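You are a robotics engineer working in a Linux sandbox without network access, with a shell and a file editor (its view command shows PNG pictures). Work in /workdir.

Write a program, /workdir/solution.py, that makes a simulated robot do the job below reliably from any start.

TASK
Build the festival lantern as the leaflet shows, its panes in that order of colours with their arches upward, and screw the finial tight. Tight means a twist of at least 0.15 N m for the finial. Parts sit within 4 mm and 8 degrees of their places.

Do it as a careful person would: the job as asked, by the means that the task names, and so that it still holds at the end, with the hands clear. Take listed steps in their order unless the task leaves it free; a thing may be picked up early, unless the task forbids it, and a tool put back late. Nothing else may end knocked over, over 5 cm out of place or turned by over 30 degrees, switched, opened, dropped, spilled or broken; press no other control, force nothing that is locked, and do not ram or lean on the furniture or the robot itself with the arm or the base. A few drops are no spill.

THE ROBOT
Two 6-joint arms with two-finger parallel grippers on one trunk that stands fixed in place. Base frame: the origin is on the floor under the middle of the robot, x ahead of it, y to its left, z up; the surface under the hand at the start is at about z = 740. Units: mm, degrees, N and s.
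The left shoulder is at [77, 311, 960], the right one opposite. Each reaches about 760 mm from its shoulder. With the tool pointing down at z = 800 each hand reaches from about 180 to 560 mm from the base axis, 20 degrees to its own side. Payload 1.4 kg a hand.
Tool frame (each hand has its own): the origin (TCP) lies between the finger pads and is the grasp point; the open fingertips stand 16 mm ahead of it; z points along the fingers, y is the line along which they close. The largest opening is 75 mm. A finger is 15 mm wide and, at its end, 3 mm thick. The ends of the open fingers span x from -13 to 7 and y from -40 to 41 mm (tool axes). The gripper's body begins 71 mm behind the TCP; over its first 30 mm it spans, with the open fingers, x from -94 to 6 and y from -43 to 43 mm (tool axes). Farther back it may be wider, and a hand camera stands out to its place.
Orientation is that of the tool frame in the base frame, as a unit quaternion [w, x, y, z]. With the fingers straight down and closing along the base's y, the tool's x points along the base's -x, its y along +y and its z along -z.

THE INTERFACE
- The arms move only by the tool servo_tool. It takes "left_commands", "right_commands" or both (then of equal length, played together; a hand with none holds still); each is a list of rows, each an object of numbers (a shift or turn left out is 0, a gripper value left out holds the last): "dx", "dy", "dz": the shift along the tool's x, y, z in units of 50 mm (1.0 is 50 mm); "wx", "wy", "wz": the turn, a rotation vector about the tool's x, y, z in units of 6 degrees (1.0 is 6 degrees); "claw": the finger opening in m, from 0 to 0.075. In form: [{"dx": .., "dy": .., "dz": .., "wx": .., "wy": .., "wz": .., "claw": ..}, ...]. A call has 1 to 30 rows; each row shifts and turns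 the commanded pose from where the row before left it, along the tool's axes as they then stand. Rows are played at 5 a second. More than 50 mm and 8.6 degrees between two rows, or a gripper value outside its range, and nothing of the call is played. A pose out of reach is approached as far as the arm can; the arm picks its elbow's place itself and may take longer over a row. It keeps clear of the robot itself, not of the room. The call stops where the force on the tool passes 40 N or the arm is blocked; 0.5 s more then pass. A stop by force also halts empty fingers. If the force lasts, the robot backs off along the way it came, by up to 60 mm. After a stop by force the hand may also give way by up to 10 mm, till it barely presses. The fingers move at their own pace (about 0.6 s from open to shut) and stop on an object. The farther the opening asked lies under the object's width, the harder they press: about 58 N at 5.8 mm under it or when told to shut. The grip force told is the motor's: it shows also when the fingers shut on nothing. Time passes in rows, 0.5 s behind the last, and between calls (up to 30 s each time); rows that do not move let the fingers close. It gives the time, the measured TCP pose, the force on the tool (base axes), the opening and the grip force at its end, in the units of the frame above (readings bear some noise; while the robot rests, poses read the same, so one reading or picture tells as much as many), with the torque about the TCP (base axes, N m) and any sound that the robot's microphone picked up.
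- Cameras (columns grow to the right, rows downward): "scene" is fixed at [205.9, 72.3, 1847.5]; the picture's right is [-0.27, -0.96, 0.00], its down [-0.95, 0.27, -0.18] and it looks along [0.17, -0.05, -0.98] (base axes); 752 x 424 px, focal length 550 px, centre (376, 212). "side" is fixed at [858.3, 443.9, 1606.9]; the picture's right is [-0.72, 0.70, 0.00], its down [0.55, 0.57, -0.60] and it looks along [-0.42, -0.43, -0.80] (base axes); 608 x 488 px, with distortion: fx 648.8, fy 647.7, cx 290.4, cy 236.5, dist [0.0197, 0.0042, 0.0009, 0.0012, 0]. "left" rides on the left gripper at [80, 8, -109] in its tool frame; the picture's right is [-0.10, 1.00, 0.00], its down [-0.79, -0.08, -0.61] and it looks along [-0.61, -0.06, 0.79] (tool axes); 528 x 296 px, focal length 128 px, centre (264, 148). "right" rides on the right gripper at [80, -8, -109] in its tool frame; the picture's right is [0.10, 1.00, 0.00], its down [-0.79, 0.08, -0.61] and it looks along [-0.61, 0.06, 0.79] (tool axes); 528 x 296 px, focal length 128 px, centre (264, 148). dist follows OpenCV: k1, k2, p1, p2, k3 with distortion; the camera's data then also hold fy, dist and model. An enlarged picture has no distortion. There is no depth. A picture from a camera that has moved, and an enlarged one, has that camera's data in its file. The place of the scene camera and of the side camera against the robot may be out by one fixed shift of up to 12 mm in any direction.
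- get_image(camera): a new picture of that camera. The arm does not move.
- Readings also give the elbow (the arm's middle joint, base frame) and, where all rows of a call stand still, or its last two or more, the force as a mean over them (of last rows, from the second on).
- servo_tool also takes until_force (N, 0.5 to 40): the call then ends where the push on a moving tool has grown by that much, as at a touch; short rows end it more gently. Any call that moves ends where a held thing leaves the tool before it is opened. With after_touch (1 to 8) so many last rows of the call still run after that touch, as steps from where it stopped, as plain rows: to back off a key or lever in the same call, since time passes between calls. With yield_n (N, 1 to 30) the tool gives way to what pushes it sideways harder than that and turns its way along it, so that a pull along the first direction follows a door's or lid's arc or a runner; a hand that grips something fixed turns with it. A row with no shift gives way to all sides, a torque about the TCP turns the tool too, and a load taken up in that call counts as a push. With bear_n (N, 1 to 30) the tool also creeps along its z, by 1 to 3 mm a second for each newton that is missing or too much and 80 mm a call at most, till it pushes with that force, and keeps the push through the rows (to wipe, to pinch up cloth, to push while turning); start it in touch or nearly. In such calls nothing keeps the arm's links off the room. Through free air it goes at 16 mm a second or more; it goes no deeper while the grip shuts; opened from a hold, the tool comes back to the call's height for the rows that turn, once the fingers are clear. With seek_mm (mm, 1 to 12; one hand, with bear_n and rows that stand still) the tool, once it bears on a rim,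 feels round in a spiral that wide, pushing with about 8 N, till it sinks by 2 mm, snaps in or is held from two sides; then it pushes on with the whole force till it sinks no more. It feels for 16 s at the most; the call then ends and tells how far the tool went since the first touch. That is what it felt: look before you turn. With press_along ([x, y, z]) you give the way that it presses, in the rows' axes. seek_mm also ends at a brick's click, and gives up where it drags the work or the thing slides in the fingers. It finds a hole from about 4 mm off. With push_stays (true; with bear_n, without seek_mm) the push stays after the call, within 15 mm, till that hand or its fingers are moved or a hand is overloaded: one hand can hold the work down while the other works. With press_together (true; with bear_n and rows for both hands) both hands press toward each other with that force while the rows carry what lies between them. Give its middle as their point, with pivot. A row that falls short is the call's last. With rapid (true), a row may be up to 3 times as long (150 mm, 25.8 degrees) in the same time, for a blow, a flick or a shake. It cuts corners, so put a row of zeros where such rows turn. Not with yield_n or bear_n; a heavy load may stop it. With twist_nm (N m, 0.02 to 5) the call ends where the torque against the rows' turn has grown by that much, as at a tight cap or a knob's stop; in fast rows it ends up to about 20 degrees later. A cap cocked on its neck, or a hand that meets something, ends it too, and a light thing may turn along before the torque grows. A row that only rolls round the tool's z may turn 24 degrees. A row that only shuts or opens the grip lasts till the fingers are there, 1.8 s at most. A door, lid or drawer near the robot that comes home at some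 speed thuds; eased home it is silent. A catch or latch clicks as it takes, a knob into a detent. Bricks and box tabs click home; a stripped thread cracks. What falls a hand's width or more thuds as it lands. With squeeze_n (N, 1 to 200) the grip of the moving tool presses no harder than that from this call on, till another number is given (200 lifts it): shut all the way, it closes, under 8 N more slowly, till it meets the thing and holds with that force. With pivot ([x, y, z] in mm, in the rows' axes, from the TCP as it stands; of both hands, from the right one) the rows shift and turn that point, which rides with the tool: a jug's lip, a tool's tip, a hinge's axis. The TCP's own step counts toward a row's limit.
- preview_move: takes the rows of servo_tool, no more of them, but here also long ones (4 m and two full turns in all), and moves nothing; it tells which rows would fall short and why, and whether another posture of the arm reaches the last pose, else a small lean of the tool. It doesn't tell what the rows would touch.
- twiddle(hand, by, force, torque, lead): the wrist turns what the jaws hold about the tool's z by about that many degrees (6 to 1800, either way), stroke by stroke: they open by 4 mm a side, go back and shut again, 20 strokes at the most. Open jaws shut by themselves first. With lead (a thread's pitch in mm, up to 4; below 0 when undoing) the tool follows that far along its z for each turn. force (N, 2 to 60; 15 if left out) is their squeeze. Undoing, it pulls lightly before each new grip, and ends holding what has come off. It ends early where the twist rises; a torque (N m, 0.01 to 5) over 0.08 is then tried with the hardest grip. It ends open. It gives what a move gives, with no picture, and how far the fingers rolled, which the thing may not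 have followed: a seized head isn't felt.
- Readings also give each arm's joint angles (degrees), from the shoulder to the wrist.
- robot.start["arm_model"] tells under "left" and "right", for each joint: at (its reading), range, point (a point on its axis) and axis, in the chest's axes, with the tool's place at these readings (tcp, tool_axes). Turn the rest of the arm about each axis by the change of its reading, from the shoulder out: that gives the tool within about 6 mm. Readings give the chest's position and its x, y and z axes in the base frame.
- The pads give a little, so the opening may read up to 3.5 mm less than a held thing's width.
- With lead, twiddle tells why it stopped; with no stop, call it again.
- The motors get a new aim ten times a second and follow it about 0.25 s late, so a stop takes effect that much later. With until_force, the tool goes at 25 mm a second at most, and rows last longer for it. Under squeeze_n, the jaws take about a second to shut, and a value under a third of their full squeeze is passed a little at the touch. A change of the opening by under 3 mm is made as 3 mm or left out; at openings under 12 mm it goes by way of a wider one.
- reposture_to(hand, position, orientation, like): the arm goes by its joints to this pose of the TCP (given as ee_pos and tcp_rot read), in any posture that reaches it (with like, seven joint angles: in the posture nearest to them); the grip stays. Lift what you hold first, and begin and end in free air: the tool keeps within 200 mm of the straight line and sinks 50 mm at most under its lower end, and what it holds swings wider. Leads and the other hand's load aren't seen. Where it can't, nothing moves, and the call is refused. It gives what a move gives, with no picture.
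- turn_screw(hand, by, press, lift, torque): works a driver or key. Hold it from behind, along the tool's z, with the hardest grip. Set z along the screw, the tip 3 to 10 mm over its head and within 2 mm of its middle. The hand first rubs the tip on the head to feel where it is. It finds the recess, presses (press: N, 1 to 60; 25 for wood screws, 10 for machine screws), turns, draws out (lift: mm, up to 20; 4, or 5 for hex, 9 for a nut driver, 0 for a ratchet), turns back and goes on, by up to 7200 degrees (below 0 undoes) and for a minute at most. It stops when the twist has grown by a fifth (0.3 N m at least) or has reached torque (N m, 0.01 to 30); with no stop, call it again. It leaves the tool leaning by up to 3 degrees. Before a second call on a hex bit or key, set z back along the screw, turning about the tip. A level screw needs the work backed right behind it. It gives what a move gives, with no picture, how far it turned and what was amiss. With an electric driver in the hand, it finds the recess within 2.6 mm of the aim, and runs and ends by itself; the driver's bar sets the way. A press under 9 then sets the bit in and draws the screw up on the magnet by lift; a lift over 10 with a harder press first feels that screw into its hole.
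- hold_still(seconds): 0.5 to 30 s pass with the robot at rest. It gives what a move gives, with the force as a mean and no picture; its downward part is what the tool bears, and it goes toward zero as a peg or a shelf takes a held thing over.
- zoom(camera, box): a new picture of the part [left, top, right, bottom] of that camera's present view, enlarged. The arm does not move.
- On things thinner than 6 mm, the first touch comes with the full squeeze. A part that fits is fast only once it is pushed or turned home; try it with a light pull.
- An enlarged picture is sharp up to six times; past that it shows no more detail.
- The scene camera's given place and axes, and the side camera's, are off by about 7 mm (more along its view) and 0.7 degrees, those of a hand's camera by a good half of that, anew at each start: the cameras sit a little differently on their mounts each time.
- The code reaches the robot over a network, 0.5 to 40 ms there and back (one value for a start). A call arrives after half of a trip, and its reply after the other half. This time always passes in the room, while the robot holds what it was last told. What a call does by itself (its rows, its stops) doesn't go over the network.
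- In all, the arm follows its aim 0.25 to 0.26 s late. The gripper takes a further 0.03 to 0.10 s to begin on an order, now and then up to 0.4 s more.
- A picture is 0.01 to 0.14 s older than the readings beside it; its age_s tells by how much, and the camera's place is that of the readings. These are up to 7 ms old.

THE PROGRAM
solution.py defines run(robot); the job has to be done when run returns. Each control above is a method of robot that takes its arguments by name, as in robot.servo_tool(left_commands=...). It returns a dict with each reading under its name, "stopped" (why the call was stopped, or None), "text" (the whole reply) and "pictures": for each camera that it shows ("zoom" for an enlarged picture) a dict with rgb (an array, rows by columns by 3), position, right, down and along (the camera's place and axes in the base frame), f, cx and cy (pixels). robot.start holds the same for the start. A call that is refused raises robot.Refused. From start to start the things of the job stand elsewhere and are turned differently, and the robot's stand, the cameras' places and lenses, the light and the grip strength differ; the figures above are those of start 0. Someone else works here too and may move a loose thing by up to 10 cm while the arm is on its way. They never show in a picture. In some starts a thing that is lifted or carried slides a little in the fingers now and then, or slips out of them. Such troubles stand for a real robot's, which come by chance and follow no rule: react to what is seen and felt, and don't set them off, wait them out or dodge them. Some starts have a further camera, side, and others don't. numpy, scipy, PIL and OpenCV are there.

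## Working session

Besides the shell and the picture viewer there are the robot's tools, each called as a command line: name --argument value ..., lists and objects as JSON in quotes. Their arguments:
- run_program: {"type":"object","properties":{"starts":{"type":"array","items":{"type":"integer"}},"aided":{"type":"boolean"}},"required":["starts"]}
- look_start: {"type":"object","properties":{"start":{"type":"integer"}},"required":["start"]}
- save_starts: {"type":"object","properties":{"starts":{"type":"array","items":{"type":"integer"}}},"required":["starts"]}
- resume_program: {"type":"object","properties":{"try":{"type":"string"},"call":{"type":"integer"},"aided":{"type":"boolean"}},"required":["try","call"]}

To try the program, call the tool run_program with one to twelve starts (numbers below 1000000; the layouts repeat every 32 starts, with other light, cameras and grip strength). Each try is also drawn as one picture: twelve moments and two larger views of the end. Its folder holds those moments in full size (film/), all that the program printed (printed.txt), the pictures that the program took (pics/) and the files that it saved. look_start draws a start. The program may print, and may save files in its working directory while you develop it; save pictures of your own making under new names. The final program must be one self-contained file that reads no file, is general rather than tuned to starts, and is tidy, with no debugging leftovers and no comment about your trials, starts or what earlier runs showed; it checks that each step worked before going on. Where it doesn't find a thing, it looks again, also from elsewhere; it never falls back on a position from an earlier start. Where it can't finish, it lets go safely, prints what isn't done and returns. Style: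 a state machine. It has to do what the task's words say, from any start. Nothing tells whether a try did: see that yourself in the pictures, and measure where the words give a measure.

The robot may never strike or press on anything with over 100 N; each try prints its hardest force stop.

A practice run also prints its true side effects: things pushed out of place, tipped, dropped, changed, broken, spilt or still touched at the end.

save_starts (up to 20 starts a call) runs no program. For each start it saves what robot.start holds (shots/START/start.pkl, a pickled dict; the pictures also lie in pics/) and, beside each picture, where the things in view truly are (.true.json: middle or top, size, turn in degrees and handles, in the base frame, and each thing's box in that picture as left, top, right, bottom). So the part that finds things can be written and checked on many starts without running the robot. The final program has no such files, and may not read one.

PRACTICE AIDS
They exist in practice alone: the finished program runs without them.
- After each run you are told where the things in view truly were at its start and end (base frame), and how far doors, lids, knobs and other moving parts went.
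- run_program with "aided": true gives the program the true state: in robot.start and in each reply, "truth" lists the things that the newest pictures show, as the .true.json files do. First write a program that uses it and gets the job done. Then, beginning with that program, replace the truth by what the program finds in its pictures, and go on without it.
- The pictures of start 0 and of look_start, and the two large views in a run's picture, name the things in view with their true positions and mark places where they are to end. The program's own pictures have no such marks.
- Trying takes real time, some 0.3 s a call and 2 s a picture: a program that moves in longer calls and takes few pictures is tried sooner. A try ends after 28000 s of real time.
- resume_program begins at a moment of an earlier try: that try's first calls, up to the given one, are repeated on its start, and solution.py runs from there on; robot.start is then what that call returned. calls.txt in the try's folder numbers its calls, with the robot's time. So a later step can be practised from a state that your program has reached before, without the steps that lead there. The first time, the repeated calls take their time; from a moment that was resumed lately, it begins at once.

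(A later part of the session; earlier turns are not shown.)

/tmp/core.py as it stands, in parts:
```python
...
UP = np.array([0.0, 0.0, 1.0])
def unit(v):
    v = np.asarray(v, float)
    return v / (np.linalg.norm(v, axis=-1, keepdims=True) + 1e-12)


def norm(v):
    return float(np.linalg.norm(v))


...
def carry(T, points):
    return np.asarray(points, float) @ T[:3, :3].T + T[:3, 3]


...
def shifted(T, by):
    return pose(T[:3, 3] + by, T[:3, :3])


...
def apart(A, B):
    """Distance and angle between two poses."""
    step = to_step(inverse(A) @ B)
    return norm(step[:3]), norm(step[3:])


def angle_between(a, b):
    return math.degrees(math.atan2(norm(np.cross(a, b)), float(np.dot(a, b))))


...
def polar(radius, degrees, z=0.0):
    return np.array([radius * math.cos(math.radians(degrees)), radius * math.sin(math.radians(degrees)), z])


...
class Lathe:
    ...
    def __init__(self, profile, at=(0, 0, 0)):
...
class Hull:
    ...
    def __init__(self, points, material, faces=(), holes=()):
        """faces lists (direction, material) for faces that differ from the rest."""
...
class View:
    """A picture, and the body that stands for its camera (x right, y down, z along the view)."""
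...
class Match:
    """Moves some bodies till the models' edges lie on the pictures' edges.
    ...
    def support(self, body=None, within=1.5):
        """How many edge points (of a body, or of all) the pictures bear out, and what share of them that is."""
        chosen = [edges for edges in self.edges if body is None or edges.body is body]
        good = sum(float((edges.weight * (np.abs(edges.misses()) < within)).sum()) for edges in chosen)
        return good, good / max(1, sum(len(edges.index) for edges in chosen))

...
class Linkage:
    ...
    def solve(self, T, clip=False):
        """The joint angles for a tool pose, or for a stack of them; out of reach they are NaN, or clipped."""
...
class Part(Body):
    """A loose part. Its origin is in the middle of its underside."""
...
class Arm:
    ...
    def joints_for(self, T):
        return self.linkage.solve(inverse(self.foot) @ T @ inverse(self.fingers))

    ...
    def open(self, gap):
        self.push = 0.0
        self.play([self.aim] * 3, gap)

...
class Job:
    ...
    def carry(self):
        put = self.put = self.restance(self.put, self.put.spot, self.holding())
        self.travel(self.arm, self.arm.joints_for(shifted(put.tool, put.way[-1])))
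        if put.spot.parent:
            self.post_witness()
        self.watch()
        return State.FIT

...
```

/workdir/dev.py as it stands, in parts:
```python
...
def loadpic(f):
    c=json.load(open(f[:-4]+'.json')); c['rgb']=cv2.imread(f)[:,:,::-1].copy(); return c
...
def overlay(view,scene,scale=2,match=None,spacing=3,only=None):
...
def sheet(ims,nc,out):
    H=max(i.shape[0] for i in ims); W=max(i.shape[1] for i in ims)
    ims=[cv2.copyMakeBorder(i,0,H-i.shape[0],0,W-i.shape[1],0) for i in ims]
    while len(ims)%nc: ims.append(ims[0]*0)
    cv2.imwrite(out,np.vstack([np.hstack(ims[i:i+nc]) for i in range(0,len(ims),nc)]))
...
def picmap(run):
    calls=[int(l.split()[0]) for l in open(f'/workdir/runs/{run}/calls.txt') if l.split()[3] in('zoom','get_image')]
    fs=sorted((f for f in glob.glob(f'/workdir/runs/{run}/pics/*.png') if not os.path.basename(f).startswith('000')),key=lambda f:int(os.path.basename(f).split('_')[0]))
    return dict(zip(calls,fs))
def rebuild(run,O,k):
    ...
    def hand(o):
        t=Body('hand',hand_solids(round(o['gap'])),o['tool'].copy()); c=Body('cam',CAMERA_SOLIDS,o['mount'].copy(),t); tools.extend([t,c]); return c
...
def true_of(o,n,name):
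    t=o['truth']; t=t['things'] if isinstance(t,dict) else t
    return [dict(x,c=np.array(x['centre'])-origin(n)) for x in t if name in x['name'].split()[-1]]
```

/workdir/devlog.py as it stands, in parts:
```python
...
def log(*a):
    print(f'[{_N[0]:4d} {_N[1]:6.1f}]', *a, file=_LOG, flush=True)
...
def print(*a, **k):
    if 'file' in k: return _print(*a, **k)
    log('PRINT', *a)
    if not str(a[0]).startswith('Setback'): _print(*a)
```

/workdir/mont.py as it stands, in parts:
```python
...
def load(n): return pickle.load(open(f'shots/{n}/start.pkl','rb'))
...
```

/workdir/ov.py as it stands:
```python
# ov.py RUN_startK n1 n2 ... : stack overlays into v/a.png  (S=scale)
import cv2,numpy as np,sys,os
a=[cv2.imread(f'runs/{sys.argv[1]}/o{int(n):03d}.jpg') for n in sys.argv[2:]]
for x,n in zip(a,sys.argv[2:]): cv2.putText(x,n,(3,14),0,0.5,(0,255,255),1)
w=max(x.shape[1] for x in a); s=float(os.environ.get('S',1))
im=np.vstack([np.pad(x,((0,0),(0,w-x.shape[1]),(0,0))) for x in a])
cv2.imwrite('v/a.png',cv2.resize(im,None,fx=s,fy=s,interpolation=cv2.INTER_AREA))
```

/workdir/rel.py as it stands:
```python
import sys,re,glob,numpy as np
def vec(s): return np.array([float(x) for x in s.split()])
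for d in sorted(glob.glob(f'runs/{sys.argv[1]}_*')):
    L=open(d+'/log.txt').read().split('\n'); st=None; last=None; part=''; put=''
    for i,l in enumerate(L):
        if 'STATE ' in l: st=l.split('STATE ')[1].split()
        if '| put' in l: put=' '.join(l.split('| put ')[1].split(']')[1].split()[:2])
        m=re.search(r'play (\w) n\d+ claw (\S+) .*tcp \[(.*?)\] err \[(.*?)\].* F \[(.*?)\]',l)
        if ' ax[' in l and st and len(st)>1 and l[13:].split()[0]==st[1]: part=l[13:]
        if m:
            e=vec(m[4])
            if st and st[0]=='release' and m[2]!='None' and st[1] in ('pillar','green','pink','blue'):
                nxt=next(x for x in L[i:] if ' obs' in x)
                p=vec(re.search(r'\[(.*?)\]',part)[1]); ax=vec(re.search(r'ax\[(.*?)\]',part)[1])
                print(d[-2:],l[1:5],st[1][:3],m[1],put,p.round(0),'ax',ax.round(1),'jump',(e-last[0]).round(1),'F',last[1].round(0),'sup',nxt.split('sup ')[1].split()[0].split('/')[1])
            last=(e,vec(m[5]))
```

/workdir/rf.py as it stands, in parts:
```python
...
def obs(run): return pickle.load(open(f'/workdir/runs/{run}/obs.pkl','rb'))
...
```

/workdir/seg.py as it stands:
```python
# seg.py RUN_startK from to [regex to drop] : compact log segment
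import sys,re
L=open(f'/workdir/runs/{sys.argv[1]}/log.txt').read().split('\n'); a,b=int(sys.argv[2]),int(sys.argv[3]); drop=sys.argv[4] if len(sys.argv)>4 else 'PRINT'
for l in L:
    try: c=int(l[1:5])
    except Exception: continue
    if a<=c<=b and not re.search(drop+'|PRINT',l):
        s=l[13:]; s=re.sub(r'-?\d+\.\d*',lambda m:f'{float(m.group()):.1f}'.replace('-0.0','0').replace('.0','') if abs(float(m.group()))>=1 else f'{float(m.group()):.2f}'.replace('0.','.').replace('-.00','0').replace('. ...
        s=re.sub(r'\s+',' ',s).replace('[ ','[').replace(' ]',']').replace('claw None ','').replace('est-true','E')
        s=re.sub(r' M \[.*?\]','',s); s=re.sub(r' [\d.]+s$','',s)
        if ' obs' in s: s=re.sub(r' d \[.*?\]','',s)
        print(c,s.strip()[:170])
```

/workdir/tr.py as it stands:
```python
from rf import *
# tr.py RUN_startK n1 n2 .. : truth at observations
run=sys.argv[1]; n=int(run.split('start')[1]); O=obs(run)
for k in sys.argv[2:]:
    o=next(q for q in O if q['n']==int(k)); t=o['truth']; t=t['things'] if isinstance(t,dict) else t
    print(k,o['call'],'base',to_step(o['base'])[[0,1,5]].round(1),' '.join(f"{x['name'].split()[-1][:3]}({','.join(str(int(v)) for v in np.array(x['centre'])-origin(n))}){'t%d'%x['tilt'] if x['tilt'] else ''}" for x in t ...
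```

```bash
cd /workdir && cat > ck.py <<'EOF'
from rf import *
import io,zlib
def _pset(s, d): Part.__init__(s, d['name']); s.__dict__.update(d)
Part.__setstate__=_pset
def loadck(f):
    u=type('U',(pickle.Unpickler,),dict(persistent_load=lambda s,p:None if p=='ROBOT' else globals()[p],find_class=lambda s,m,n: globals()[n] if n in globals() and m in('solution','__main__') else pickle.Unpickler.find_class(s,m,n)))(io.BytesIO(zlib.decompress(open(f,'rb').read())))
    return u.load()[0]
def anyck(run): return loadck(sorted(glob.glob(f'/workdir/runs/{run}/ck*'))[1])
EOF
cat > t1.py <<'EOF'
from ck import *
rows=[]
for n in range(64,76):
    run=f'043_start{n}'; job=anyck(run); L={a.side:a.linkage for a in job.arms}; last={}
    for o in obs(run):
        if o['n']<0: continue
        p=last.get(o['side']); last[o['side']]=o
        if p is None: continue
        dr=o['read'][:3,3]-p['read'][:3,3]; dt=(o['tool'][:3,3]-o['base'][:3,3]*(norm(o['tool'][:2,3])<120))-(p['tool'][:3,3]-p['base'][:3,3]*(norm(o['tool'][:2,3])<120))
        if norm(dr)<45 and apart(o['read'],p['read'])[1]<5 and o['call']-p['call']<9:
            q=L[o['side']].solve(o['read']); q0=L[o['side']].solve(p['read']); rows.append((n,o['n'],norm(dr),norm(dt-dr),q0[2],q[2],*(dt-dr),*dr))
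R=np.array(rows); print(L['left'].kink,L['left'].limits.T,L['left'].upper,L['left'].fore)
for lo,hi in ((0,35),(35,42),(42,50),(50,70),(70,200)):
    i=(np.minimum(R[:,4],R[:,5])>=lo)&(np.minimum(R[:,4],R[:,5])<hi); print(lo,hi,i.sum(),np.percentile(R[i,3],[50,90,99,100]) if i.any() else '')
for r in R[np.argsort(-R[:,3])[:22]]: print(r.round(1))
EOF
export OMP_NUM_THREADS=1 OPENBLAS_NUM_THREADS=1; python3 t1.py
```

```text
-13.73946239816999 [[-148.  -88.    2.  -88.    2. -118.]
 [ 173.  118.  175.   88.  178.  118.]] 264.03730796991556 252.25403861980095
0 35 2 [6.3  9.14 9.77 9.84]
35 42 43 [0.82 1.9  3.22 3.52]
42 50 104 [0.82 2.2  3.86 5.95]
50 70 460 [0.85 2.34 3.57 4.6 ]
70 200 1533 [ 0.7   2.01  3.72 12.9 ]
[ 71.  443.   14.7  12.9  92.3  91.2  -3.9  -5.3 -11.1   5.2   8.7  10.7]
[ 74.  347.   12.1  12.  101.4 103.4  -1.3  -4.5 -11.   -1.6   2.8  11.7]
[ 70.  144.   19.4   9.8  46.9  27.7  -3.6   8.7  -2.9   9.  -16.3  -5.4]
[ 72.    2.    0.    7.7 111.6 111.6   4.6  -4.7  -4.    0.    0.    0. ]
[ 71.    2.    0.    7.6 111.5 111.5  -6.1   4.5   0.5   0.    0.    0. ]
[ 64.    6.    0.    7.5 111.8 111.8  -2.    1.7   7.1   0.    0.    0. ]
[ 70.  135.   28.4   6.   44.   51.4   2.6  -5.3   1.   -0.1  13.4 -25. ]
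[ 74.    2.    0.    5.8 111.2 111.2  -3.9  -0.5   4.2   0.    0.    0. ]
[65.  90.  30.3  5.8 82.1 79.9 -4.5  3.4 -1.2 -5.3  4.9 29.4]
[ 74.    6.    0.    5.2 111.7 111.7   0.6  -4.7   2.1   0.    0.    0. ]
[ 71.    6.    0.    5.1 111.5 111.5   4.1   0.3   3.1   0.    0.    0. ]
[ 67.  331.   10.5   4.6  62.7  60.6  -1.7  -4.2   0.5   6.2   8.3  -1.5]
[ 71.  343.   21.    4.4  68.1  70.4  -3.    3.2   0.4   4.9  -0.2 -20.4]
[ 67.    2.    0.    4.3 111.8 111.8   0.1   2.7   3.4   0.    0.    0. ]
[ 65.    6.    0.    4.2 112.1 112.1   2.9   1.5   2.6   0.    0.    0. ]
[ 67.    6.    0.    4.1 112.  112.   -2.9  -0.5   2.9   0.    0.    0. ]
[ 72.    6.    0.    4.  111.  111.    2.2  -3.2  -0.8   0.    0.    0. ]
[ 66.    2.    0.    3.9 111.7 111.7   0.4  -3.5   1.8   0.    0.    0. ]
[ 74.  124.   29.8   3.9  46.5  43.    3.1  -2.3   0.2   0.   13.1 -26.8]
[ 75.    2.    0.    3.7 111.5 111.5   1.6   2.4   2.4   0.    0.    0. ]
[ 74.  344.    6.5   3.7 106.1 105.2  -2.    2.9   1.1   4.4  -4.6  -1.2]
[ 68.    2.    0.    3.7 111.2 111.2   3.1   0.7   1.9   0.    0.    0. ]
```

```bash
cd /workdir && python3 - <<'EOF'
from rf import *
pm=picmap('043_start70')
for c in (532,533,536,537,538,539,540):
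    if c in pm: j=json.load(open(pm[c][:-4]+'.json')); print(c,pm[c].split('/')[-1],{k:j[k] for k in j if k in('age_s','position','time_s')})
EOF
grep -E "^\[ 53[15] .*play" runs/043_start70/log.txt | cut -c1-250; ls runs/043_start70/film; sed -n '528,541p' runs/043_start70/calls.txt
```

```text
532 570_left.png {'position': [418.4, -86.3, 888.5], 'age_s': 0.053}
533 571_zoom.png {'position': [418.4, -86.3, 888.5], 'age_s': 0.04}
536 574_left.png {'position': [427.3, -102.6, 883.4], 'age_s': 0.026}
537 575_zoom.png {'position': [427.3, -102.6, 883.4], 'age_s': 0.046}
538 576_zoom.png {'position': [237.9, -309.5, 998.0], 'age_s': 0.031}
539 577_zoom.png {'position': [427.3, -102.7, 883.5], 'age_s': 0.037}
540 578_zoom.png {'position': [237.9, -309.5, 998.0], 'age_s': 0.032}
[ 531  510.6]    play l n2 claw None  tcp [ 25.05 -31.44 123.66] err [0.2  0.04 2.68] 0.25 F [-0.1  0.7  0.1] M [ 0.02  0.02 -0.01] gap 3.2
[ 535  513.6]    play l n6 claw None  tcp [ 33.69 -46.82 118.07] err [-0.25 -0.06  1.35] 0.22 F [-0.8  1.5 -0.8] M [-0.03 -0.02 -0.01] gap 3.2
00_0s.png
01_28s.png
02_46s.png
03_80s.png
04_104s.png
05_136s.png
06_162s.png
07_212s.png
08_286s.png
09_357s.png
10_428s.png
11_515s.png
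528 508.6 s get_image
529 508.6 s zoom
530 508.6 s zoom
531 510.6 s servo_tool
532 510.7 s get_image
533 510.7 s zoom
534 510.7 s zoom
535 513.6 s servo_tool
536 513.6 s get_image
537 513.6 s zoom
538 513.6 s zoom
539 514.8 s zoom
540 514.9 s zoom
```

```bash
cd /workdir && cat > t1.py <<'EOF'
from ck import *
run='043_start70'; O=obs(run); k=next(i for i,o in enumerate(O) if o['n']==144); o=O[k]
vs,scene,parts=rebuild(run,O,k); hand=vs[0].camera.parent
d=np.array([.5,-.1,0])-o['base'][:3,3]; scene[2].T=shifted(o['base'],d); hand.T=shifted(hand.T,d)
for p in parts:
    if norm(p.T[:2,3])<90: p.T=shifted(p.T,d)
use=[b for b in scene if b.name in('board','base','stands','pillar','holder','candle')]
v2=View(loadpic(picmap(run)[539]),vs[0].camera,o['bal'])
for v in (vs[:2],[v2]):
    m=Match(v,scene,{hand:[3,3,3,1,1,1]},[10,7,5,4],use); print(hand.T[:3,3],m.support())
job=loadck(f'runs/{run}/ck0526_fit.pkl'); a=job.arms[0]; print(a.faults.round(2)); print(a.board[:3,3], a.sag, a.sense)
L=a.linkage
for n in (141,142,143,144):
    q=next(q for q in O if q['n']==n); T=hand.T if n==144 else q['tool']
    qr=L.solve(q['read']); qt=a.joints_for(T); print(n,qr.round(2),(qt-qr).round(2))
sheet([overlay(vs[0],scene,1),overlay(v2,scene,1),cv2.imread(f'runs/{run}/film/11_515s.png')],2,'v/a.png')
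EOF
export OMP_NUM_THREADS=1 OPENBLAS_NUM_THREADS=1; python3 t1.py
```

```text
[ 30.2  -38.56 115.35] (664.2938512322369, 0.7715375740211811)
[ 30.45 -38.49 115.45] (381.0339274921464, 0.7682135634922307)
[ -0.18   0.66  -0.88   5.09   2.47  -3.4    0.05   0.01  -0.01   0.24  -0.57   0.08  23.08 -23.49  -7.34  -0.13  -1.14   0.12  -1.38  -1.44  -0.31   0.29   0.12   0.23]
[530.65   5.54 749.4 ] [-0.    0.19 -0.07  0.01 -0.03  0.06] [-0.27  1.    1.   -1.   -0.79  1.  ]
141 [ 42.47  57.31  50.8   48.4  134.55  67.41] [-0.16  1.26 -0.82  4.51  2.38 -3.4 ]
142 [ 42.78  58.53  47.73  50.36 134.59  67.63] [-0.35  1.01 -0.46  4.55  2.2  -3.31]
143 [ 42.85  58.9   46.88  50.9  134.62  67.73] [-0.38  0.89 -0.24  4.47  2.16 -3.3 ]
144 [ 43.46  69.34  27.67  60.49 134.85  68.48] [-0.86 -4.04  9.95 -0.6   1.76 -3.36]
```

View /workdir/v/a.png

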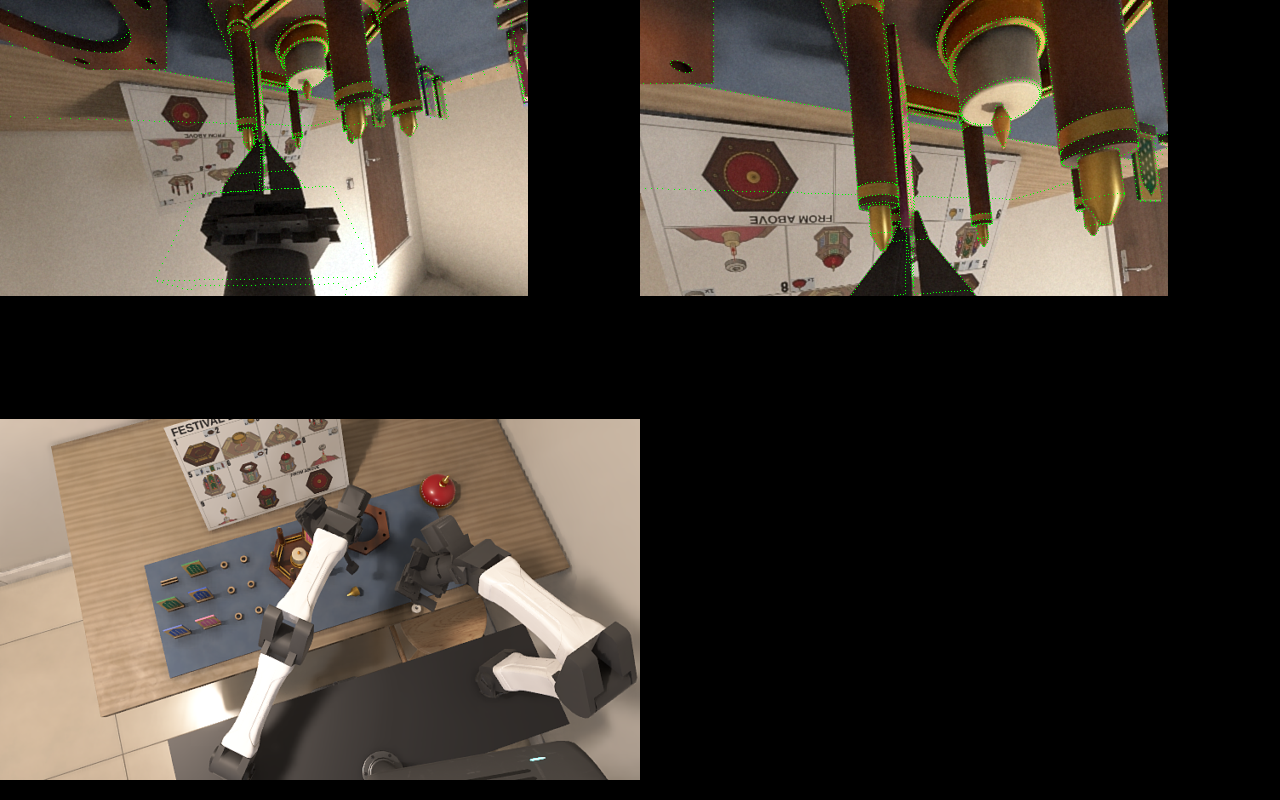

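```bash
cd /workdir && python3 seg.py 043_start65 305 352 'play r n2[0-9]' | cut -c1-170 | head -70; python3 rel.py 043 | tail -80 | cut -c1-150
```

```text
305 obs82 l tcp [-27.3 200.6 79.6] sup 980/.85
305 pillar [-24.9 199.9 .02] ax[-.62 .13] | E [-.49 .05 .02] tilt 0 moved [.04 -.04 .01 0 -.08 0] sup 98/.87
306 play l n6 claw 0 {'squeeze_n': 30} tcp [-27.5 199.5 79.7] err [-.94 .29 1.4] .25 F [-.50 -.30 -1.2] gap 14.1
307 play l n4 tcp [-27.2 198.3 95] err [-.81 .28 -.17] .21 F [1.7 -1.5 -.40] gap 14.1
308 play l n5 tcp [-26.3 198.4 112] err [.02 -.26 -.17] .23 F [.10 .20 -1.5] gap 14.1
310 obs83 l tcp [-26.3 199 111.3] sup 876/.90
310 pillar [-23.9 198.6 32.1] ax[-.56 .29] | E [-.39 -.14 .10] tilt 1 moved [.13 .08 .40 -.17 -.07 -.02] sup 80/.83
310 STATE carry pillar sb0 rt1141
311 play l n15 tcp [-60.8 -32 126.8] err [-2.2 .62 1.5] .14 F [0 -1 -.10] gap 14.1
314 obs84 l tcp [-62.1 -33.4 127.2] sup 1978/.89
314 pillar [-61.1 -34.2 48] ax[.61 -.06] | E [.45 -.26 0] tilt 1 moved [-.40 -.06 .12 -.17 .54 -.01] sup 121/.83
314 STATE fit pillar sb0 rt1158
315 play l n6 tcp [-58.3 -31.2 109.5] err [-1.7 1.3 1] .36 F [.80 -.10 .10] gap 14.1
318 obs85 l tcp [-57.6 -30.3 109.7] sup 1865/.89
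318 pillar [-56.4 -31.1 30.3] ax[.47 -.04] | E [.04 -.10 .26] tilt 1 moved [.15 -.06 -.25 -.11 -.12 0] sup 99/.78
319 play l n2 tcp [-58.2 -32.6 109.7] err [-1.2 .67 .17] .27 F [-.50 .20 0] gap 14.1
322 obs86 l tcp [-57.5 -31.3 109.6] sup 1850/.88
322 pillar [-56.2 -32.2 30.2] ax[.39 .13] | E [.11 -.03 .25] tilt 1 moved [.10 -.01 .06 -.05 -.17 0] sup 106/.81
323 play l n3 tcp [-58.1 -32.6 103.2] err [-1.3 .23 .74] .25 F [.10 .30 .80] gap 14.1
326 obs87 l tcp [-57.8 -32.8 103] sup 1778/.88
326 pillar [-56.8 -33.2 23.8] ax[.64 -.19] | E [-.22 .60 -.24] tilt 1 moved [-.19 .10 .09 .07 .18 0] sup 96/.81
327 play l n6 tcp [-57 -32.6 95.4] err [2.2 -1.9 4.9] .78 F [-.40 1.3 5.5] gap 14.1
330 obs88 l tcp [-57.9 -32.9 95.5] sup 1707/.87
330 pillar [-57.1 -32.8 16.4] ax[.83 -.53] | E [-.38 .71 .39] tilt 1 moved [.11 0 .11 -.04 -.06 0] sup 81/.70
330 STATE release pillar sb0 rt1198
333 obs89 l tcp [-57.9 -32.8 95.6] sup 1905/.88
333 pillar [-56.9 -32.9 16] ax[.48 -.25] | E [-.42 .90 .01] tilt 1 moved [-.01 -.06 .01 -.14 -.22 0] sup 104/.71
334 play l n3 claw 30.4 tcp [-59.9 -31 91.6] err [.71 -.49 1.7] .20 F [0 .30 1.1] gap 30.1
335 play l n5 tcp [-63.7 -27.7 124.2] err [-1 .77 -.43] .35 F [.30 0 -.90] gap 30.1
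335 STATE check pillar sb0 rt1215
338 obs90 l tcp [-63.6 -28.1 123.8] sup 1442/.63
338 pillar [-55.1 -35.4 15.2] ax[-.96 3] | E [12 75.3 61.1] tilt 90 moved [3 -.94 -.80 -1.7 -2.6 0] sup 27/.16
338 SETBACK check the pillar does not sit in its place
338 STATE recover pillar sb1 rt1220
338 STATE examine pillar sb1 rt1220
339 play l n14 tcp [-71.7 -17.9 190.7] err [-.98 -1.4 -.67] .71 F [.20 -.50 .30] gap 30.1
342 obs91 l tcp [-71.9 -18.6 191.2] sup 1020/.61
344 play l n17 tcp [-52 -46.4 187.5] err [-1.3 -1 -.31] .25 F [-.40 1.3 -.60] gap 30.1
346 obs92 l tcp [-51.1 -44.7 187.8] sup 728/.76
346 FIND find_near True pillar [-92.8 -133.4 .30] ax[33.8 43] | E [6.5 14.4 9] tilt 90 z.30 perched True moved 78.7
346 STATE choose pillar sb1 rt1239
346 STATE plan pillar sb1 rt1239
346 take l at [-93 -133 0] tilt20 w14.4 c5.2 q[46 48 86 30 78 -87] | put l at [-53 -36 16] tilt60 w14.4 c3.8 q[64 58 79 48 149 -85]
346 STATE fetch pillar sb1 rt1251
347 play l n25 claw 30.4 tcp [-50.9 -70.7 99] err [-1.5 -.35 .13] .37 F [.90 -.60 -.30] gap 30.1
349 obs93 l tcp [-52.7 -71.5 98.5] sup 544/.68
349 pillar [-91.7 -134.8 .22] ax[34.8 42.2] | E [8.5 12.2 9] tilt 90 moved [1.7 -.48 -.51 .39 1.2 -.32] sup 13/.15
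349 SETBACK fetch the pillar is not where it was
349 STATE recover pillar sb2 rt1261
349 STATE examine pillar sb2 rt1261
351 play l n39 tcp [-274.1 480.3 251.8] err [1 -.99 .43] .37 F [-.50 .40 -.10] gap 30.1
67 1259 blu l tilt30 w4 [-28. -47.  17.] ax [-0.6  0.3] jump [0.1 0.5 0.6] F [ 0. -0.  4.] sup 0.65
67 1453 blu l tilt64 w4 [-100.  352.    1.] ax [-0.1 -0.7] jump [-0.8  0.  -2.1] F [-1. -0.  3.] sup 0.89
67 1580 blu l tilt61 w4 [-100.  350.    1.] ax [ 0.1 -0.1] jump [ 0.4  0.8 -1.2] F [-1. -2.  3.] sup 0.81
67 1729 blu l tilt66 w4 [-100.  353.    0.] ax [-0.1 -0.7] jump [ 0.3 -0.8 -0.9] F [-2. -0.  2.] sup 0.90
68  190 pil r tilt40 w14.4 [ 58. -33.  16.] ax [-0.  -0.4] jump [0.5 0.3 0.3] F [-1.  0.  6.] sup 0.88
68  237 pil r tilt40 w14.4 [  0. -66.  16.] ax [-0.2 -0.2] jump [0.5 0.4 0.6] F [-2. -0.  8.] sup 0.89
68  288 pil l tilt40 w14.4 [57. 33. 16.] ax [0.1 0.6] jump [-5.5  3.8 -7.1] F [-0. -0.  4.] sup 0.85
68  355 pil l tilt30 w14.4 [-57. -33.  16.] ax [-0.3  0.4] jump [-5.   4.6 -6. ] F [-1.  1.  6.] sup 0.85
68  399 pil l tilt30 w14.4 [ 0. 66. 16.] ax [-0.1  0.4] jump [-3.3  1.7 -5.1] F [0. 0. 6.] sup 0.84
68  443 pil l tilt30 w14.4 [-57.  33.  16.] ax [-0.2  0.2] jump [-2.6  3.1 -5.3] F [-1. -0.  7.] sup 0.87
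68  508 pin r tilt40 w4 [ 29. -49.  16.] ax [0.4 0.6] jump [-0.2  0.6 -0.9] F [-1. -1.  2.] sup 0.81
68  562 gre l tilt45 w4 [58.  1. 16.] ax [0.3 0.1] jump [ 0.2  0.8 -0.9] F [1. 0. 3.] sup 0.77
68  656 blu l tilt20 w4 [-28. -49.  16.] ax [-0.5  0.3] jump [ 0.4 -0.5 -0.1] F [ 0. -0.  2.] sup 0.75
68  714 blu l tilt20 w4 [29. 49. 16.] ax [-0.2  0. ] jump [-0.6  0.1 -1.1] F [1. 1. 2.] sup 0.75
68  760 gre l tilt20 w4 [-57.   1.  16.] ax [-0.3 -0.6] jump [-0.1 -0.3 -1.1] F [-1.  0.  3.] sup 0.72
68  834 pin l tilt20 w4 [-29.  50.  17.] ax [ 0.5 -0.2] jump [ 0.1 -0.4  0.3] F [ 0. -1.  6.] sup 0.66
69  198 pil r tilt40 w14.4 [ 58. -33.  16.] ax [ 0.2 -0.2] jump [-3.5 -2.7 -6.2] F [-2.  0.  8.] sup 0.88
69  250 pil l tilt30 w14.4 [  0. -66.  16.] ax [0.1 0.5] jump [-1.9  2.1 -2.8] F [-0.  0.  5.] sup 0.89
69  319 pil l tilt36 w14.4 [-176.  -53.    9.] ax [ 49.4 -28.9] jump [-0.1  0.6 -2.3] F [-4.  3. 10.] sup 0.91
69  395 pil r tilt70 w14.4 [57. 33. 16.] ax [0.3 0.3] jump [-3.6 -2.2 -9.8] F [-2. -2.  6.] sup 0.83
69  504 pil l tilt70 w14.4 [-57. -33.  16.] ax [-0.1  0. ] jump [-1.2  1.3 -8. ] F [-2. -1.  4.] sup 0.85
69  580 pil r tilt36 w14.4 [ -24. -514.    2.] ax [-28.4 -49.8] jump [ 0.9 -1.4  0.4] F [-1. -1.  1.] sup 0.52
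69  627 pil r tilt56 w14.4 [ 0. 66. 16.] ax [-0.3 -0.1] jump [ -4.7  -5.1 -10.1] F [-2.  1.  5.] sup 0.84
69  682 pil l tilt30 w14.4 [-57.  33.  16.] ax [-0.6 -0.1] jump [-4.4  2.5 -4.6] F [-2.  1.  7.] sup 0.84
70  195 pil r tilt50 w14.4 [ 58. -33.  16.] ax [-0.3 -0.1] jump [-0.1 -0.2  0. ] F [-1. -1.  4.] sup 0.84
70  246 pil l tilt30 w14.4 [  0. -66.  16.] ax [-0.3  0.4] jump [-2.6  2.3 -5.2] F [-0. -0.  6.] sup 0.87
70  311 pil l tilt40 w14.4 [57. 33. 16.] ax [ 0.  -0.2] jump [-3.2  2.3 -5.6] F [-1.  1.  3.] sup 0.84
70  375 pil l tilt30 w14.4 [-57. -33.  16.] ax [-0.   0.4] jump [-1.8  2.4 -3.9] F [-1.  1.  8.] sup 0.87
70  432 pil l tilt30 w14.4 [ 0. 66. 16.] ax [ 0.2 -0.2] jump [-3.2  1.8 -3.9] F [-0. -0.  6.] sup 0.85
70  488 pil l tilt30 w14.4 [-57.  33.  16.] ax [0.4 0. ] jump [-2.7  2.2 -3.4] F [-1.  0.  6.] sup 0.85
71  203 pil r tilt40 w14.4 [ 58. -33.  16.] ax [0. 0.] jump [-7.5 -1.7 -7. ] F [-1. -0.  6.] sup 0.87
71  253 pil r tilt40 w14.4 [  1. -66.  16.] ax [-0.3  0.1] jump [-5.5 -1.6 -5.9] F [-2. -1.  4.] sup 0.87
71  308 pil r tilt40 w14.4 [58. 33. 16.] ax [-0.2 -0.2] jump [-5.5 -3.7 -8.7] F [-1. -1.  6.] sup 0.85
71  367 pil l tilt40 w14.4 [-57. -33.  16.] ax [0.4 0. ] jump [ -6.3   6.7 -10.5] F [-1.  0.  5.] sup 0.86
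71  415 pil l tilt40 w14.4 [ 0. 66. 16.] ax [ 0.2 -0.2] jump [-3.6  2.6 -3.6] F [-1.  1.  6.] sup 0.86
71  459 pil l tilt40 w14.4 [-57.  33.  16.] ax [-0.4  0.2] jump [-4.1  3.7 -5.8] F [-1.  1.  5.] sup 0.84
71  518 pin r tilt45 w4 [ 29. -49.  16.] ax [0.1 0. ] jump [0.5 0.  0.6] F [-2. -0.  4.] sup 0.82
71  579 gre l tilt65 w47 [58.  0. 24.] ax [-9.5 -0.3] jump [-0.2 -0.1 -0.1] F [ 0.  0. -1.] sup 0.71
71  633 blu l tilt40 w4 [-28. -50.  16.] ax [ 0.1 -0.4] jump [ 0.4  0.1 -2. ] F [-0. -1.  5.] sup 0.73
71  683 blu l tilt35 w4 [28. 50. 16.] ax [ 0.2 -0.3] jump [-0.5 -0.1 -1.1] F [1. 0. 5.] sup 0.73
71  745 gre l tilt50 w4 [-57.  -1.  17.] ax [ 0.7 -0.8] jump [ 1.  -0.8 -2.3] F [-1.  2.  3.] sup 0.72
71  782 pin l tilt30 w47 [-99. 272.  -1.] ax [-0.1  0.4] jump [-1.1  0.8 -1.4] F [-1.  1.  6.] sup 0.89
71  841 pin r tilt45 w4 [-28.  50.  16.] ax [-0.1  0.4] jump [-0.1 -0.2 -0.3] F [-2. -1.  3.] sup 0.75
72  250 pil r tilt36 w14.4 [-131. -153.   10.] ax [ 0.1 57.3] jump [-0.1  0.2  0. ] F [-0. -1.  4.] sup 0.90
72  319 pil r tilt70 w14.4 [ 58. -33.  16.] ax [0.5 0.2] jump [ -8.   -3.  -13.8] F [-2. -2.  6.] sup 0.86
72  370 pil r tilt30 w14.4 [  1. -66.  16.] ax [-0.2 -0.1] jump [-5.2 -1.7 -4. ] F [-1.  0.  4.] sup 0.89
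72  463 pil l tilt70 w14.4 [58. 33. 16.] ax [-0.4 -0.1] jump [ -4.4   3.6 -12.9] F [-2.  1.  5.] sup 0.84
72  533 pil r tilt36 w14.4 [-130. -153.   10.] ax [ 0.2 57.3] jump [-1.   0.3  0.1] F [-1.  0.  4.] sup 0.88
72  585 pil r tilt56 w14.4 [-57. -33.  16.] ax [ 0.3 -0. ] jump [-8.8 -4.3 -9.8] F [-3. -1.  8.] sup 0.85
72  649 pil l tilt13 w14.4 [-104.   46.   10.] ax [-28.9 -49.5] jump [ 3.  -2.6  1.1] F [-1. -1.  6.] sup 0.90
72  707 pil l tilt70 w14.4 [ 0. 66. 16.] ax [-0.5 -0.6] jump [-3.6  3.4 -8.7] F [-0.  1.  6.] sup 0.84
72  748 pil l tilt30 w14.4 [-57.  33.  16.] ax [ 0.2 -0.2] jump [-2.2  1.7 -2.4] F [-1.  1.  7.] sup 0.87
73  190 pil r tilt30 w14.4 [ 58. -33.  16.] ax [0.1 0.5] jump [-0.4 -0.3 -0.3] F [-2. -1.  6.] sup 0.88
73  245 pil r tilt30 w14.4 [  1. -66.  16.] ax [0.1 0.7] jump [ 0.  -0.2  0. ] F [-1. -1.  6.] sup 0.88
73  295 pil l tilt30 w14.4 [58. 33. 16.] ax [-0.2  0.2] jump [-0.5  0.  -0.4] F [-0. -0.  7.] sup 0.86
73  357 pil l tilt20 w14.4 [-57. -33.  16.] ax [-0.4  0.3] jump [ 0.2 -0.5  1.7] F [0. 1. 8.] sup 0.86
73  402 pil l tilt30 w14.4 [ 0. 66. 16.] ax [0.2 0.2] jump [-0.5  0.2 -0.5] F [-0.  1.  5.] sup 0.84
73  447 pil l tilt20 w14.4 [-57.  33.  16.] ax [-0.4  0.1] jump [ 0.5 -0.3  0.5] F [ 0. -1.  7.] sup 0.84
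73  501 pin r tilt40 w4 [ 30. -49.  16.] ax [-0.2  0.3] jump [-0.3 -0.1 -0.5] F [ 0. -0.  4.] sup 0.83
73  558 gre l tilt35 w4 [57.  1. 16.] ax [-0.4  0.1] jump [-0.1  0.2 -0.8] F [0. 0. 4.] sup 0.80
73  639 blu l tilt20 w4 [-28. -49.  16.] ax [0.4 0.6] jump [ 0.1 -0.2  0.2] F [ 0. -0.  7.] sup 0.74
73  748 gre l tilt20 w4 [-57.  -1.  16.] ax [ 0.  -0.4] jump [ 0.3 -0.2 -0.8] F [-0.  2.  2.] sup 0.73
74  192 pil r tilt40 w14.4 [ 58. -33.  16.] ax [-0.2 -0.3] jump [-7.  -3.6 -8.7] F [-2. -1.  8.] sup 0.89
74  246 pil r tilt40 w14.4 [  1. -66.  16.] ax [-0.5 -0.4] jump [-3.8 -1.9 -4.1] F [-2. -1.  8.] sup 0.89
74  294 pil l tilt40 w14.4 [58. 33. 16.] ax [-0.4  0.3] jump [-4.   2.7 -5.5] F [-2.  1.  8.] sup 0.89
74  352 pil l tilt30 w14.4 [-57. -33.  16.] ax [-0.  -0.1] jump [-5.3  3.6 -7.1] F [ 0. -0.  7.] sup 0.90
74  397 pil l tilt30 w14.4 [ 0. 66. 16.] ax [-0.1  0.3] jump [-2.4  3.  -5. ] F [-2.  0.  9.] sup 0.88
74  441 pil l tilt30 w14.4 [-57.  33.  16.] ax [0.5 0.1] jump [-2.4  1.2 -2.5] F [-1.  0.  9.] sup 0.86
74  501 pin r tilt40 w4 [ 29. -49.  16.] ax [ 0.5 -0.4] jump [ 0.1 -0.2 -0.5] F [-1. -1.  5.] sup 0.83
74  555 gre l tilt40 w4 [58.  0. 16.] ax [-0.4  0.2] jump [-1.1  0.  -1.2] F [ 2. -1.  3.] sup 0.81
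74  616 blu l tilt20 w4 [-29. -49.  16.] ax [ 0. -0.] jump [ 0.2  0.  -1.9] F [ 0. -0.  6.] sup 0.80
74  672 blu l tilt20 w4 [28. 50. 16.] ax [-0.2  0.3] jump [ 0.1 -0.2 -1.9] F [ 0. -2.  5.] sup 0.81
74  719 gre l tilt20 w4 [-57.  -0.  16.] ax [ 0.  -0.1] jump [ 0.1  0.4 -0.3] F [ 0. -0.  4.] sup 0.78
74  773 pin l tilt20 w4 [-29.  49.  16.] ax [-0.5  0.2] jump [-0.5  0.4 -0.5] F [-0. -1.  5.] sup 0.72
75  256 pil r tilt50 w14.4 [ 58. -33.  16.] ax [-0.4 -0.1] jump [-5.9 -2.4 -6.5] F [-0. -2.  5.] sup 0.88
75  307 pil l tilt40 w14.4 [  0. -66.  16.] ax [ 0.2 -0.1] jump [ 0.7 -0.1  1.1] F [-0.  1.  5.] sup 0.90
75  352 pil l tilt40 w14.4 [58. 33. 16.] ax [-0.1 -0. ] jump [-0.4  0.5 -0.9] F [-1.  0.  7.] sup 0.87
75  417 pil l tilt30 w14.4 [-57. -33.  16.] ax [-0.4  0.2] jump [-0.3  0.1  0. ] F [0. 0. 8.] sup 0.90
75  458 pil l tilt40 w14.4 [ 0. 66. 16.] ax [-0.4  0. ] jump [0.8 0.5 0.5] F [-2.  2.  7.] sup 0.87
75  507 pil l tilt30 w14.4 [-57.  33.  16.] ax [-0.1  0.1] jump [-0.3  0.1 -0. ] F [-2.  1.  6.] sup 0.87
```

```bash
cd /workdir && R=250 python3 tr.py 043_start65 88 89 90 92 | cut -c1-400; python3 ov.py 043_start65 89 90; grep -E "^\[ 33[4] " runs/043_start65/log.txt | cut -c1-250; python3 rel.py 043 | grep -E "^6[4567].* pil" | cut -c1-150
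```

```text
88 330 base [0.3 0.2 0. ] pil(57,-33,69) pil(57,33,69) pil(50,145,53) pil(0,-66,69) pil(-56,-34,69)t1 pil(50,200,53) hol(0,0,24) can(-1,0,50) rin(54,-224,6)
89 333 base [0.4 0.2 0. ] pil(57,-33,69) pil(57,33,69) pil(50,145,53) pil(0,-66,69) pil(-56,-34,69)t1 pil(50,200,53) hol(0,0,24) can(-1,0,50) rin(54,-224,6)
90 338 base [ 4.5 -3.4 -0.3] pil(81,-140,8)t90 pil(33,-16,30)t100 pil(50,145,53) pil(-68,-108,7)t90 pil(-8,-114,15)t102 pil(50,200,53) hol(4,-4,24) can(5,-3,50) rin(54,-224,6)
92 346 base [ 4.4 -3.5 -0.3] pil(81,-140,8)t90 pil(33,-16,30)t100 pil(50,145,53) pil(-68,-108,7)t90 pil(-8,-114,15)t102 pil(50,200,53) hol(4,-4,24) can(5,-3,50) rin(54,-224,6)
[ 334  369.7]    play l n3 claw 30.4  tcp [-59.88 -30.97  91.57] err [ 0.71 -0.49  1.68] 0.20 F [0.  0.3 1.1] M [ 0.02 -0.03  0.04] gap 30.1
64  241 pil r tilt56 w14.4 [ 57. -33.  16.] ax [ 0.5 -0.1] jump [ 0.8 -2.1 -8.9] F [-1. -2.  5.] sup 0.85
64  293 pil r tilt40 w14.4 [  0. -66.  16.] ax [-0.5 -0.3] jump [ 1.2 -0.1  1.2] F [-1. -1.  9.] sup 0.88
64  341 pil l tilt30 w14.4 [58. 33. 16.] ax [0.4 0. ] jump [ 0.7 -0.1  1.2] F [-1.  1.  6.] sup 0.89
64  400 pil l tilt30 w14.4 [-57. -33.  16.] ax [0.3 0.4] jump [-3.4  3.4 -3.1] F [-2.  2.  4.] sup 0.89
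64  445 pil l tilt30 w14.4 [ 0. 66. 16.] ax [-0.1  0.4] jump [-0.  -0.5  0.6] F [-1.  1.  5.] sup 0.86
64  486 pil l tilt20 w14.4 [-57.  33.  16.] ax [0.2 0.4] jump [ 0.4 -0.2  1.3] F [-0.  1.  7.] sup 0.86
64  794 pil r tilt22 w14.4 [-129. -233.   10.] ax [ 0.1 57.3] jump [ 0.4 -0.1  0.3] F [ 0. -1. 15.] sup 0.91
64  849 pil r tilt56 w14.4 [56. 23. 16.] ax [0.1 0.4] jump [-0.1 -0.1  0. ] F [ 0. -1.  7.] sup 0.75
64 1129 pil l tilt37 w14.4 [-158. -135.   10.] ax [ 28.4 -49.8] jump [-0.4 -0.4  0.3] F [-1.  0.  5.] sup 0.76
64 1184 pil r tilt56 w14.4 [-58. -42.  16.] ax [0.6 0.4] jump [ 0.7 -0.1  1.4] F [-1. -0.  6.] sup 0.84
65  184 pil r tilt40 w14.4 [ 58. -33.  16.] ax [0.3 0.7] jump [0.1 0.1 0.2] F [-2. -1.  5.] sup 0.89
65  240 pil l tilt30 w14.4 [  0. -66.  16.] ax [-0.4  0.7] jump [-3.1  2.6 -3.1] F [-0.  1.  7.] sup 0.90
65  289 pil l tilt30 w14.4 [58. 33. 16.] ax [0.1 0.3] jump [-5.3  2.6 -5.9] F [ 1. -0.  6.] sup 0.87
65  334 pil l tilt20 w14.4 [-57. -33.  16.] ax [ 0.5 -0.2] jump [-1.5  1.4 -3.2] F [-0.  1.  6.] sup 0.63
65  406 pil r tilt56 w14.4 [-54. -36.  16.] ax [-0.1 -0. ] jump [-2.1  0.9 -6.8] F [-0.  0.  4.] sup 0.67
66  580 pil r tilt22 w14.4 [-130. -126.   10.] ax [  0.3 -57.3] jump [ 0.5 -1.  -0.1] F [1. 2. 2.] sup 0.83
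66  644 pil r tilt70 w14.4 [  1. -66.  16.] ax [0.3 0.2] jump [ -6.1  -2.1 -10.5] F [-2.  0.  4.] sup 0.78
66  706 pil r tilt40 w14.4 [57. 33. 16.] ax [ 0.5 -0.1] jump [-5.2 -3.1 -6.8] F [-1. -0.  5.] sup 0.87
66 1139 pil r tilt36 w14.4 [-170. -427.   -0.] ax [  0.3 -57.3] jump [-0.  -0.2  0.6] F [-2.  2.  6.] sup 1.00
66 1201 pil r tilt70 w14.4 [-0. 66. 16.] ax [0.1 0.4] jump [ -5.3  -3.8 -11.1] F [ 0. -0.  5.] sup 0.84
66 1277 pil l tilt38 w14.4 [-57.  33.  16.] ax [0.4 0.1] jump [-5.4  4.8 -6.6] F [-2.  2.  6.] sup 0.83
67  208 pil l tilt50 w14.4 [ 57. -32.  16.] ax [0.1 0.1] jump [-5.2  3.2 -7.5] F [-2.  1.  7.] sup 0.88
67  253 pil l tilt40 w14.4 [58. 33. 16.] ax [ 0.2 -0.1] jump [-6.   3.1 -8.6] F [-0.  0.  7.] sup 0.86
67  316 pil l tilt40 w14.4 [  0. -66.  16.] ax [-0.3  0.2] jump [-7.2  4.2 -8.1] F [-2.  1.  5.] sup 0.86
67  361 pil l tilt40 w14.4 [ 0. 66. 16.] ax [ 0.4 -0. ] jump [-5.8  1.8 -4.7] F [1. 0. 4.] sup 0.85
67  413 pil l tilt40 w14.4 [-57. -33.  16.] ax [0.1 0. ] jump [-4.5  3.3 -5.6] F [-2.  0.  3.] sup 0.88
67  461 pil l tilt40 w14.4 [-57.  33.  16.] ax [ 0.4 -0. ] jump [-6.1  2.6 -5.6] F [-1.  0.  6.] sup 0.84
67  938 pil l tilt36 w14.4 [-158.  -33.   10.] ax [ 28.7 -49.6] jump [0.2 0.2 0.5] F [-3.  3.  4.] sup 0.75
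67  990 pil r tilt70 w14.4 [ 2. 68. 16.] ax [ 0.2 -0.2] jump [ -5.   -4.5 -12. ] F [-3. -2.  5.] sup 0.68
67 1044 pil l tilt56 w14.4 [-55. -27.  16.] ax [-0.6 -0.2] jump [-1.8 -0.8 -8.4] F [0. 1. 4.] sup 0.73
```

View /workdir/v/a.png

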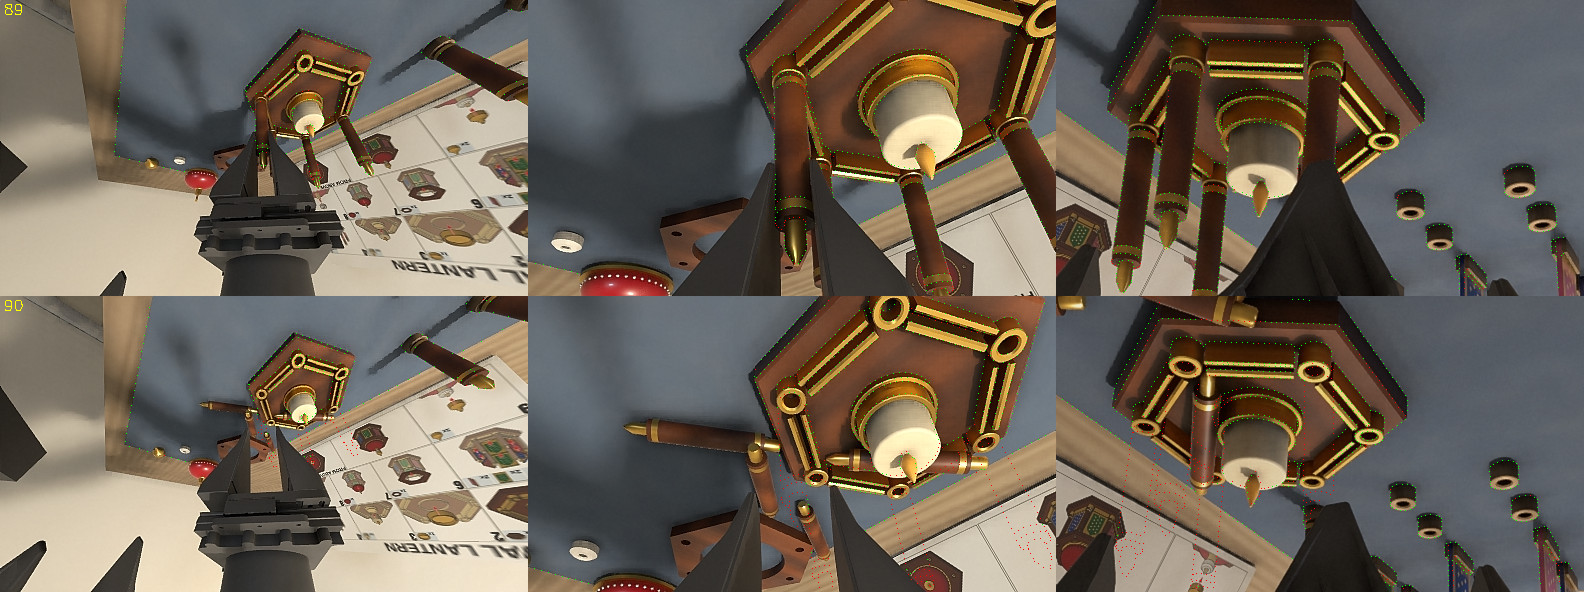

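```bash
cd /workdir && cat > t1.py <<'EOF'
from ck import *
# tilt at release: estimate vs truth
rows=[]
for n in range(64,76):
    run=f'043_start{n}'; O=obs(run); L=open(f'runs/{run}/log.txt').read().split('\n')
    for i,l in enumerate(L):
        if 'STATE check pillar' in l:
            c=int(l[1:5]); k=max(j for j,o in enumerate(O) if o['n']>0 and o['call']<c); o=O[k]
            if not o['free']: continue
            nm,T,_,_=o['parts'][o['free'][0]]
            if nm!='pillar' or T[2,2]<.9 or norm(T[:2,3])>90: continue
            cen=carry(T,[0,0,53]); t=min(true_of(o,n,'pillar'),key=lambda x:norm(x['c']-cen))
            sock=min((polar(66,a) for a in range(30,360,60)),key=lambda s:norm(s[:2]-cen[:2]))
            if norm(o['base'][:2,3])>2: continue
            e=(cen-o['base'][:3,3]-sock)[:2]; tr=(t['c']-sock)[:2]; sight=unit((cen-o['camT'][1][:3,3])[:2]); w=unit((cen-o['camT'][-1][:3,3])[:2])
            rows.append((n,o['n'],len(o['cams']),angle_between(T[:3,2],UP),t['tilt'],norm(e),norm(tr),(e-tr)@sight,np.cross(sight,e-tr),angle_between(np.r_[sight,0],np.r_[w,0])))
R=np.array(rows); print(len(R),R[:,7:9].mean(0),R[:,7:9].std(0),np.bincount(R[:,4].astype(int)),np.bincount(R[:,2].astype(int)))
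for r in R[np.argsort(-R[:,6])[:14]]: print(r.round(2))
run='043_start65'; O=obs(run); k=next(i for i,o in enumerate(O) if o['n']==89); vs,scene,parts=rebuild(run,O,k)
sheet([overlay(v,scene,3)[:,500:1400] for v in vs[1:]],2,'v/a.png')
EOF
export OMP_NUM_THREADS=1 OPENBLAS_NUM_THREADS=1; python3 t1.py 2>&1 | grep -v Warn
```

```text
  rows.append((n,o['n'],len(o['cams']),angle_between(T[:3,2],UP),t['tilt'],norm(e),norm(tr),(e-tr)@sight,np.cross(sight,e-tr),angle_between(np.r_[sight,0],np.r_[w,0])))
68 [-0.36 -0.07] [0.29 0.28] [42 26] [ 0  0  0 68]
[ 65.    89.     3.     0.54   1.     0.51   1.53  -1.02  -0.08 103.66]
[65.   49.    3.    0.75  1.    0.82  1.31 -0.59  0.1  78.89]
[73.   50.    3.    0.53  1.    0.67  1.31 -0.81  0.17 88.49]
[ 67.   122.     3.     0.39   1.     0.38   1.16  -0.88  -0.11  83.35]
[ 70.   130.     3.     0.38   0.     0.29   1.16  -0.69  -0.55  92.91]
[ 74.   119.     3.     0.51   1.     0.45   1.16  -0.7   -0.29  93.26]
[ 72.   146.     3.     0.34   0.     0.35   1.16  -0.66   0.48 100.96]
[68.   75.    3.    0.61  1.    0.6   1.01  0.17 -0.45 78.88]
[ 66.   120.     3.     0.32   0.     0.62   1.    -0.12   0.74 104.94]
[69.   66.    3.    0.48  1.    0.35  1.   -0.81 -0.35 91.9 ]
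[ 66.   217.     3.     0.41   1.     0.44   1.    -0.33  -0.46  81.88]
[73.   65.    3.    0.71  1.    0.6   1.   -0.1  -0.45 97.86]
[ 70.   115.     3.     0.25   1.     0.13   1.    -0.85  -0.52  79.17]
[ 71.   113.     3.     0.34   1.     0.31   1.    -0.56  -0.66 105.85]
```

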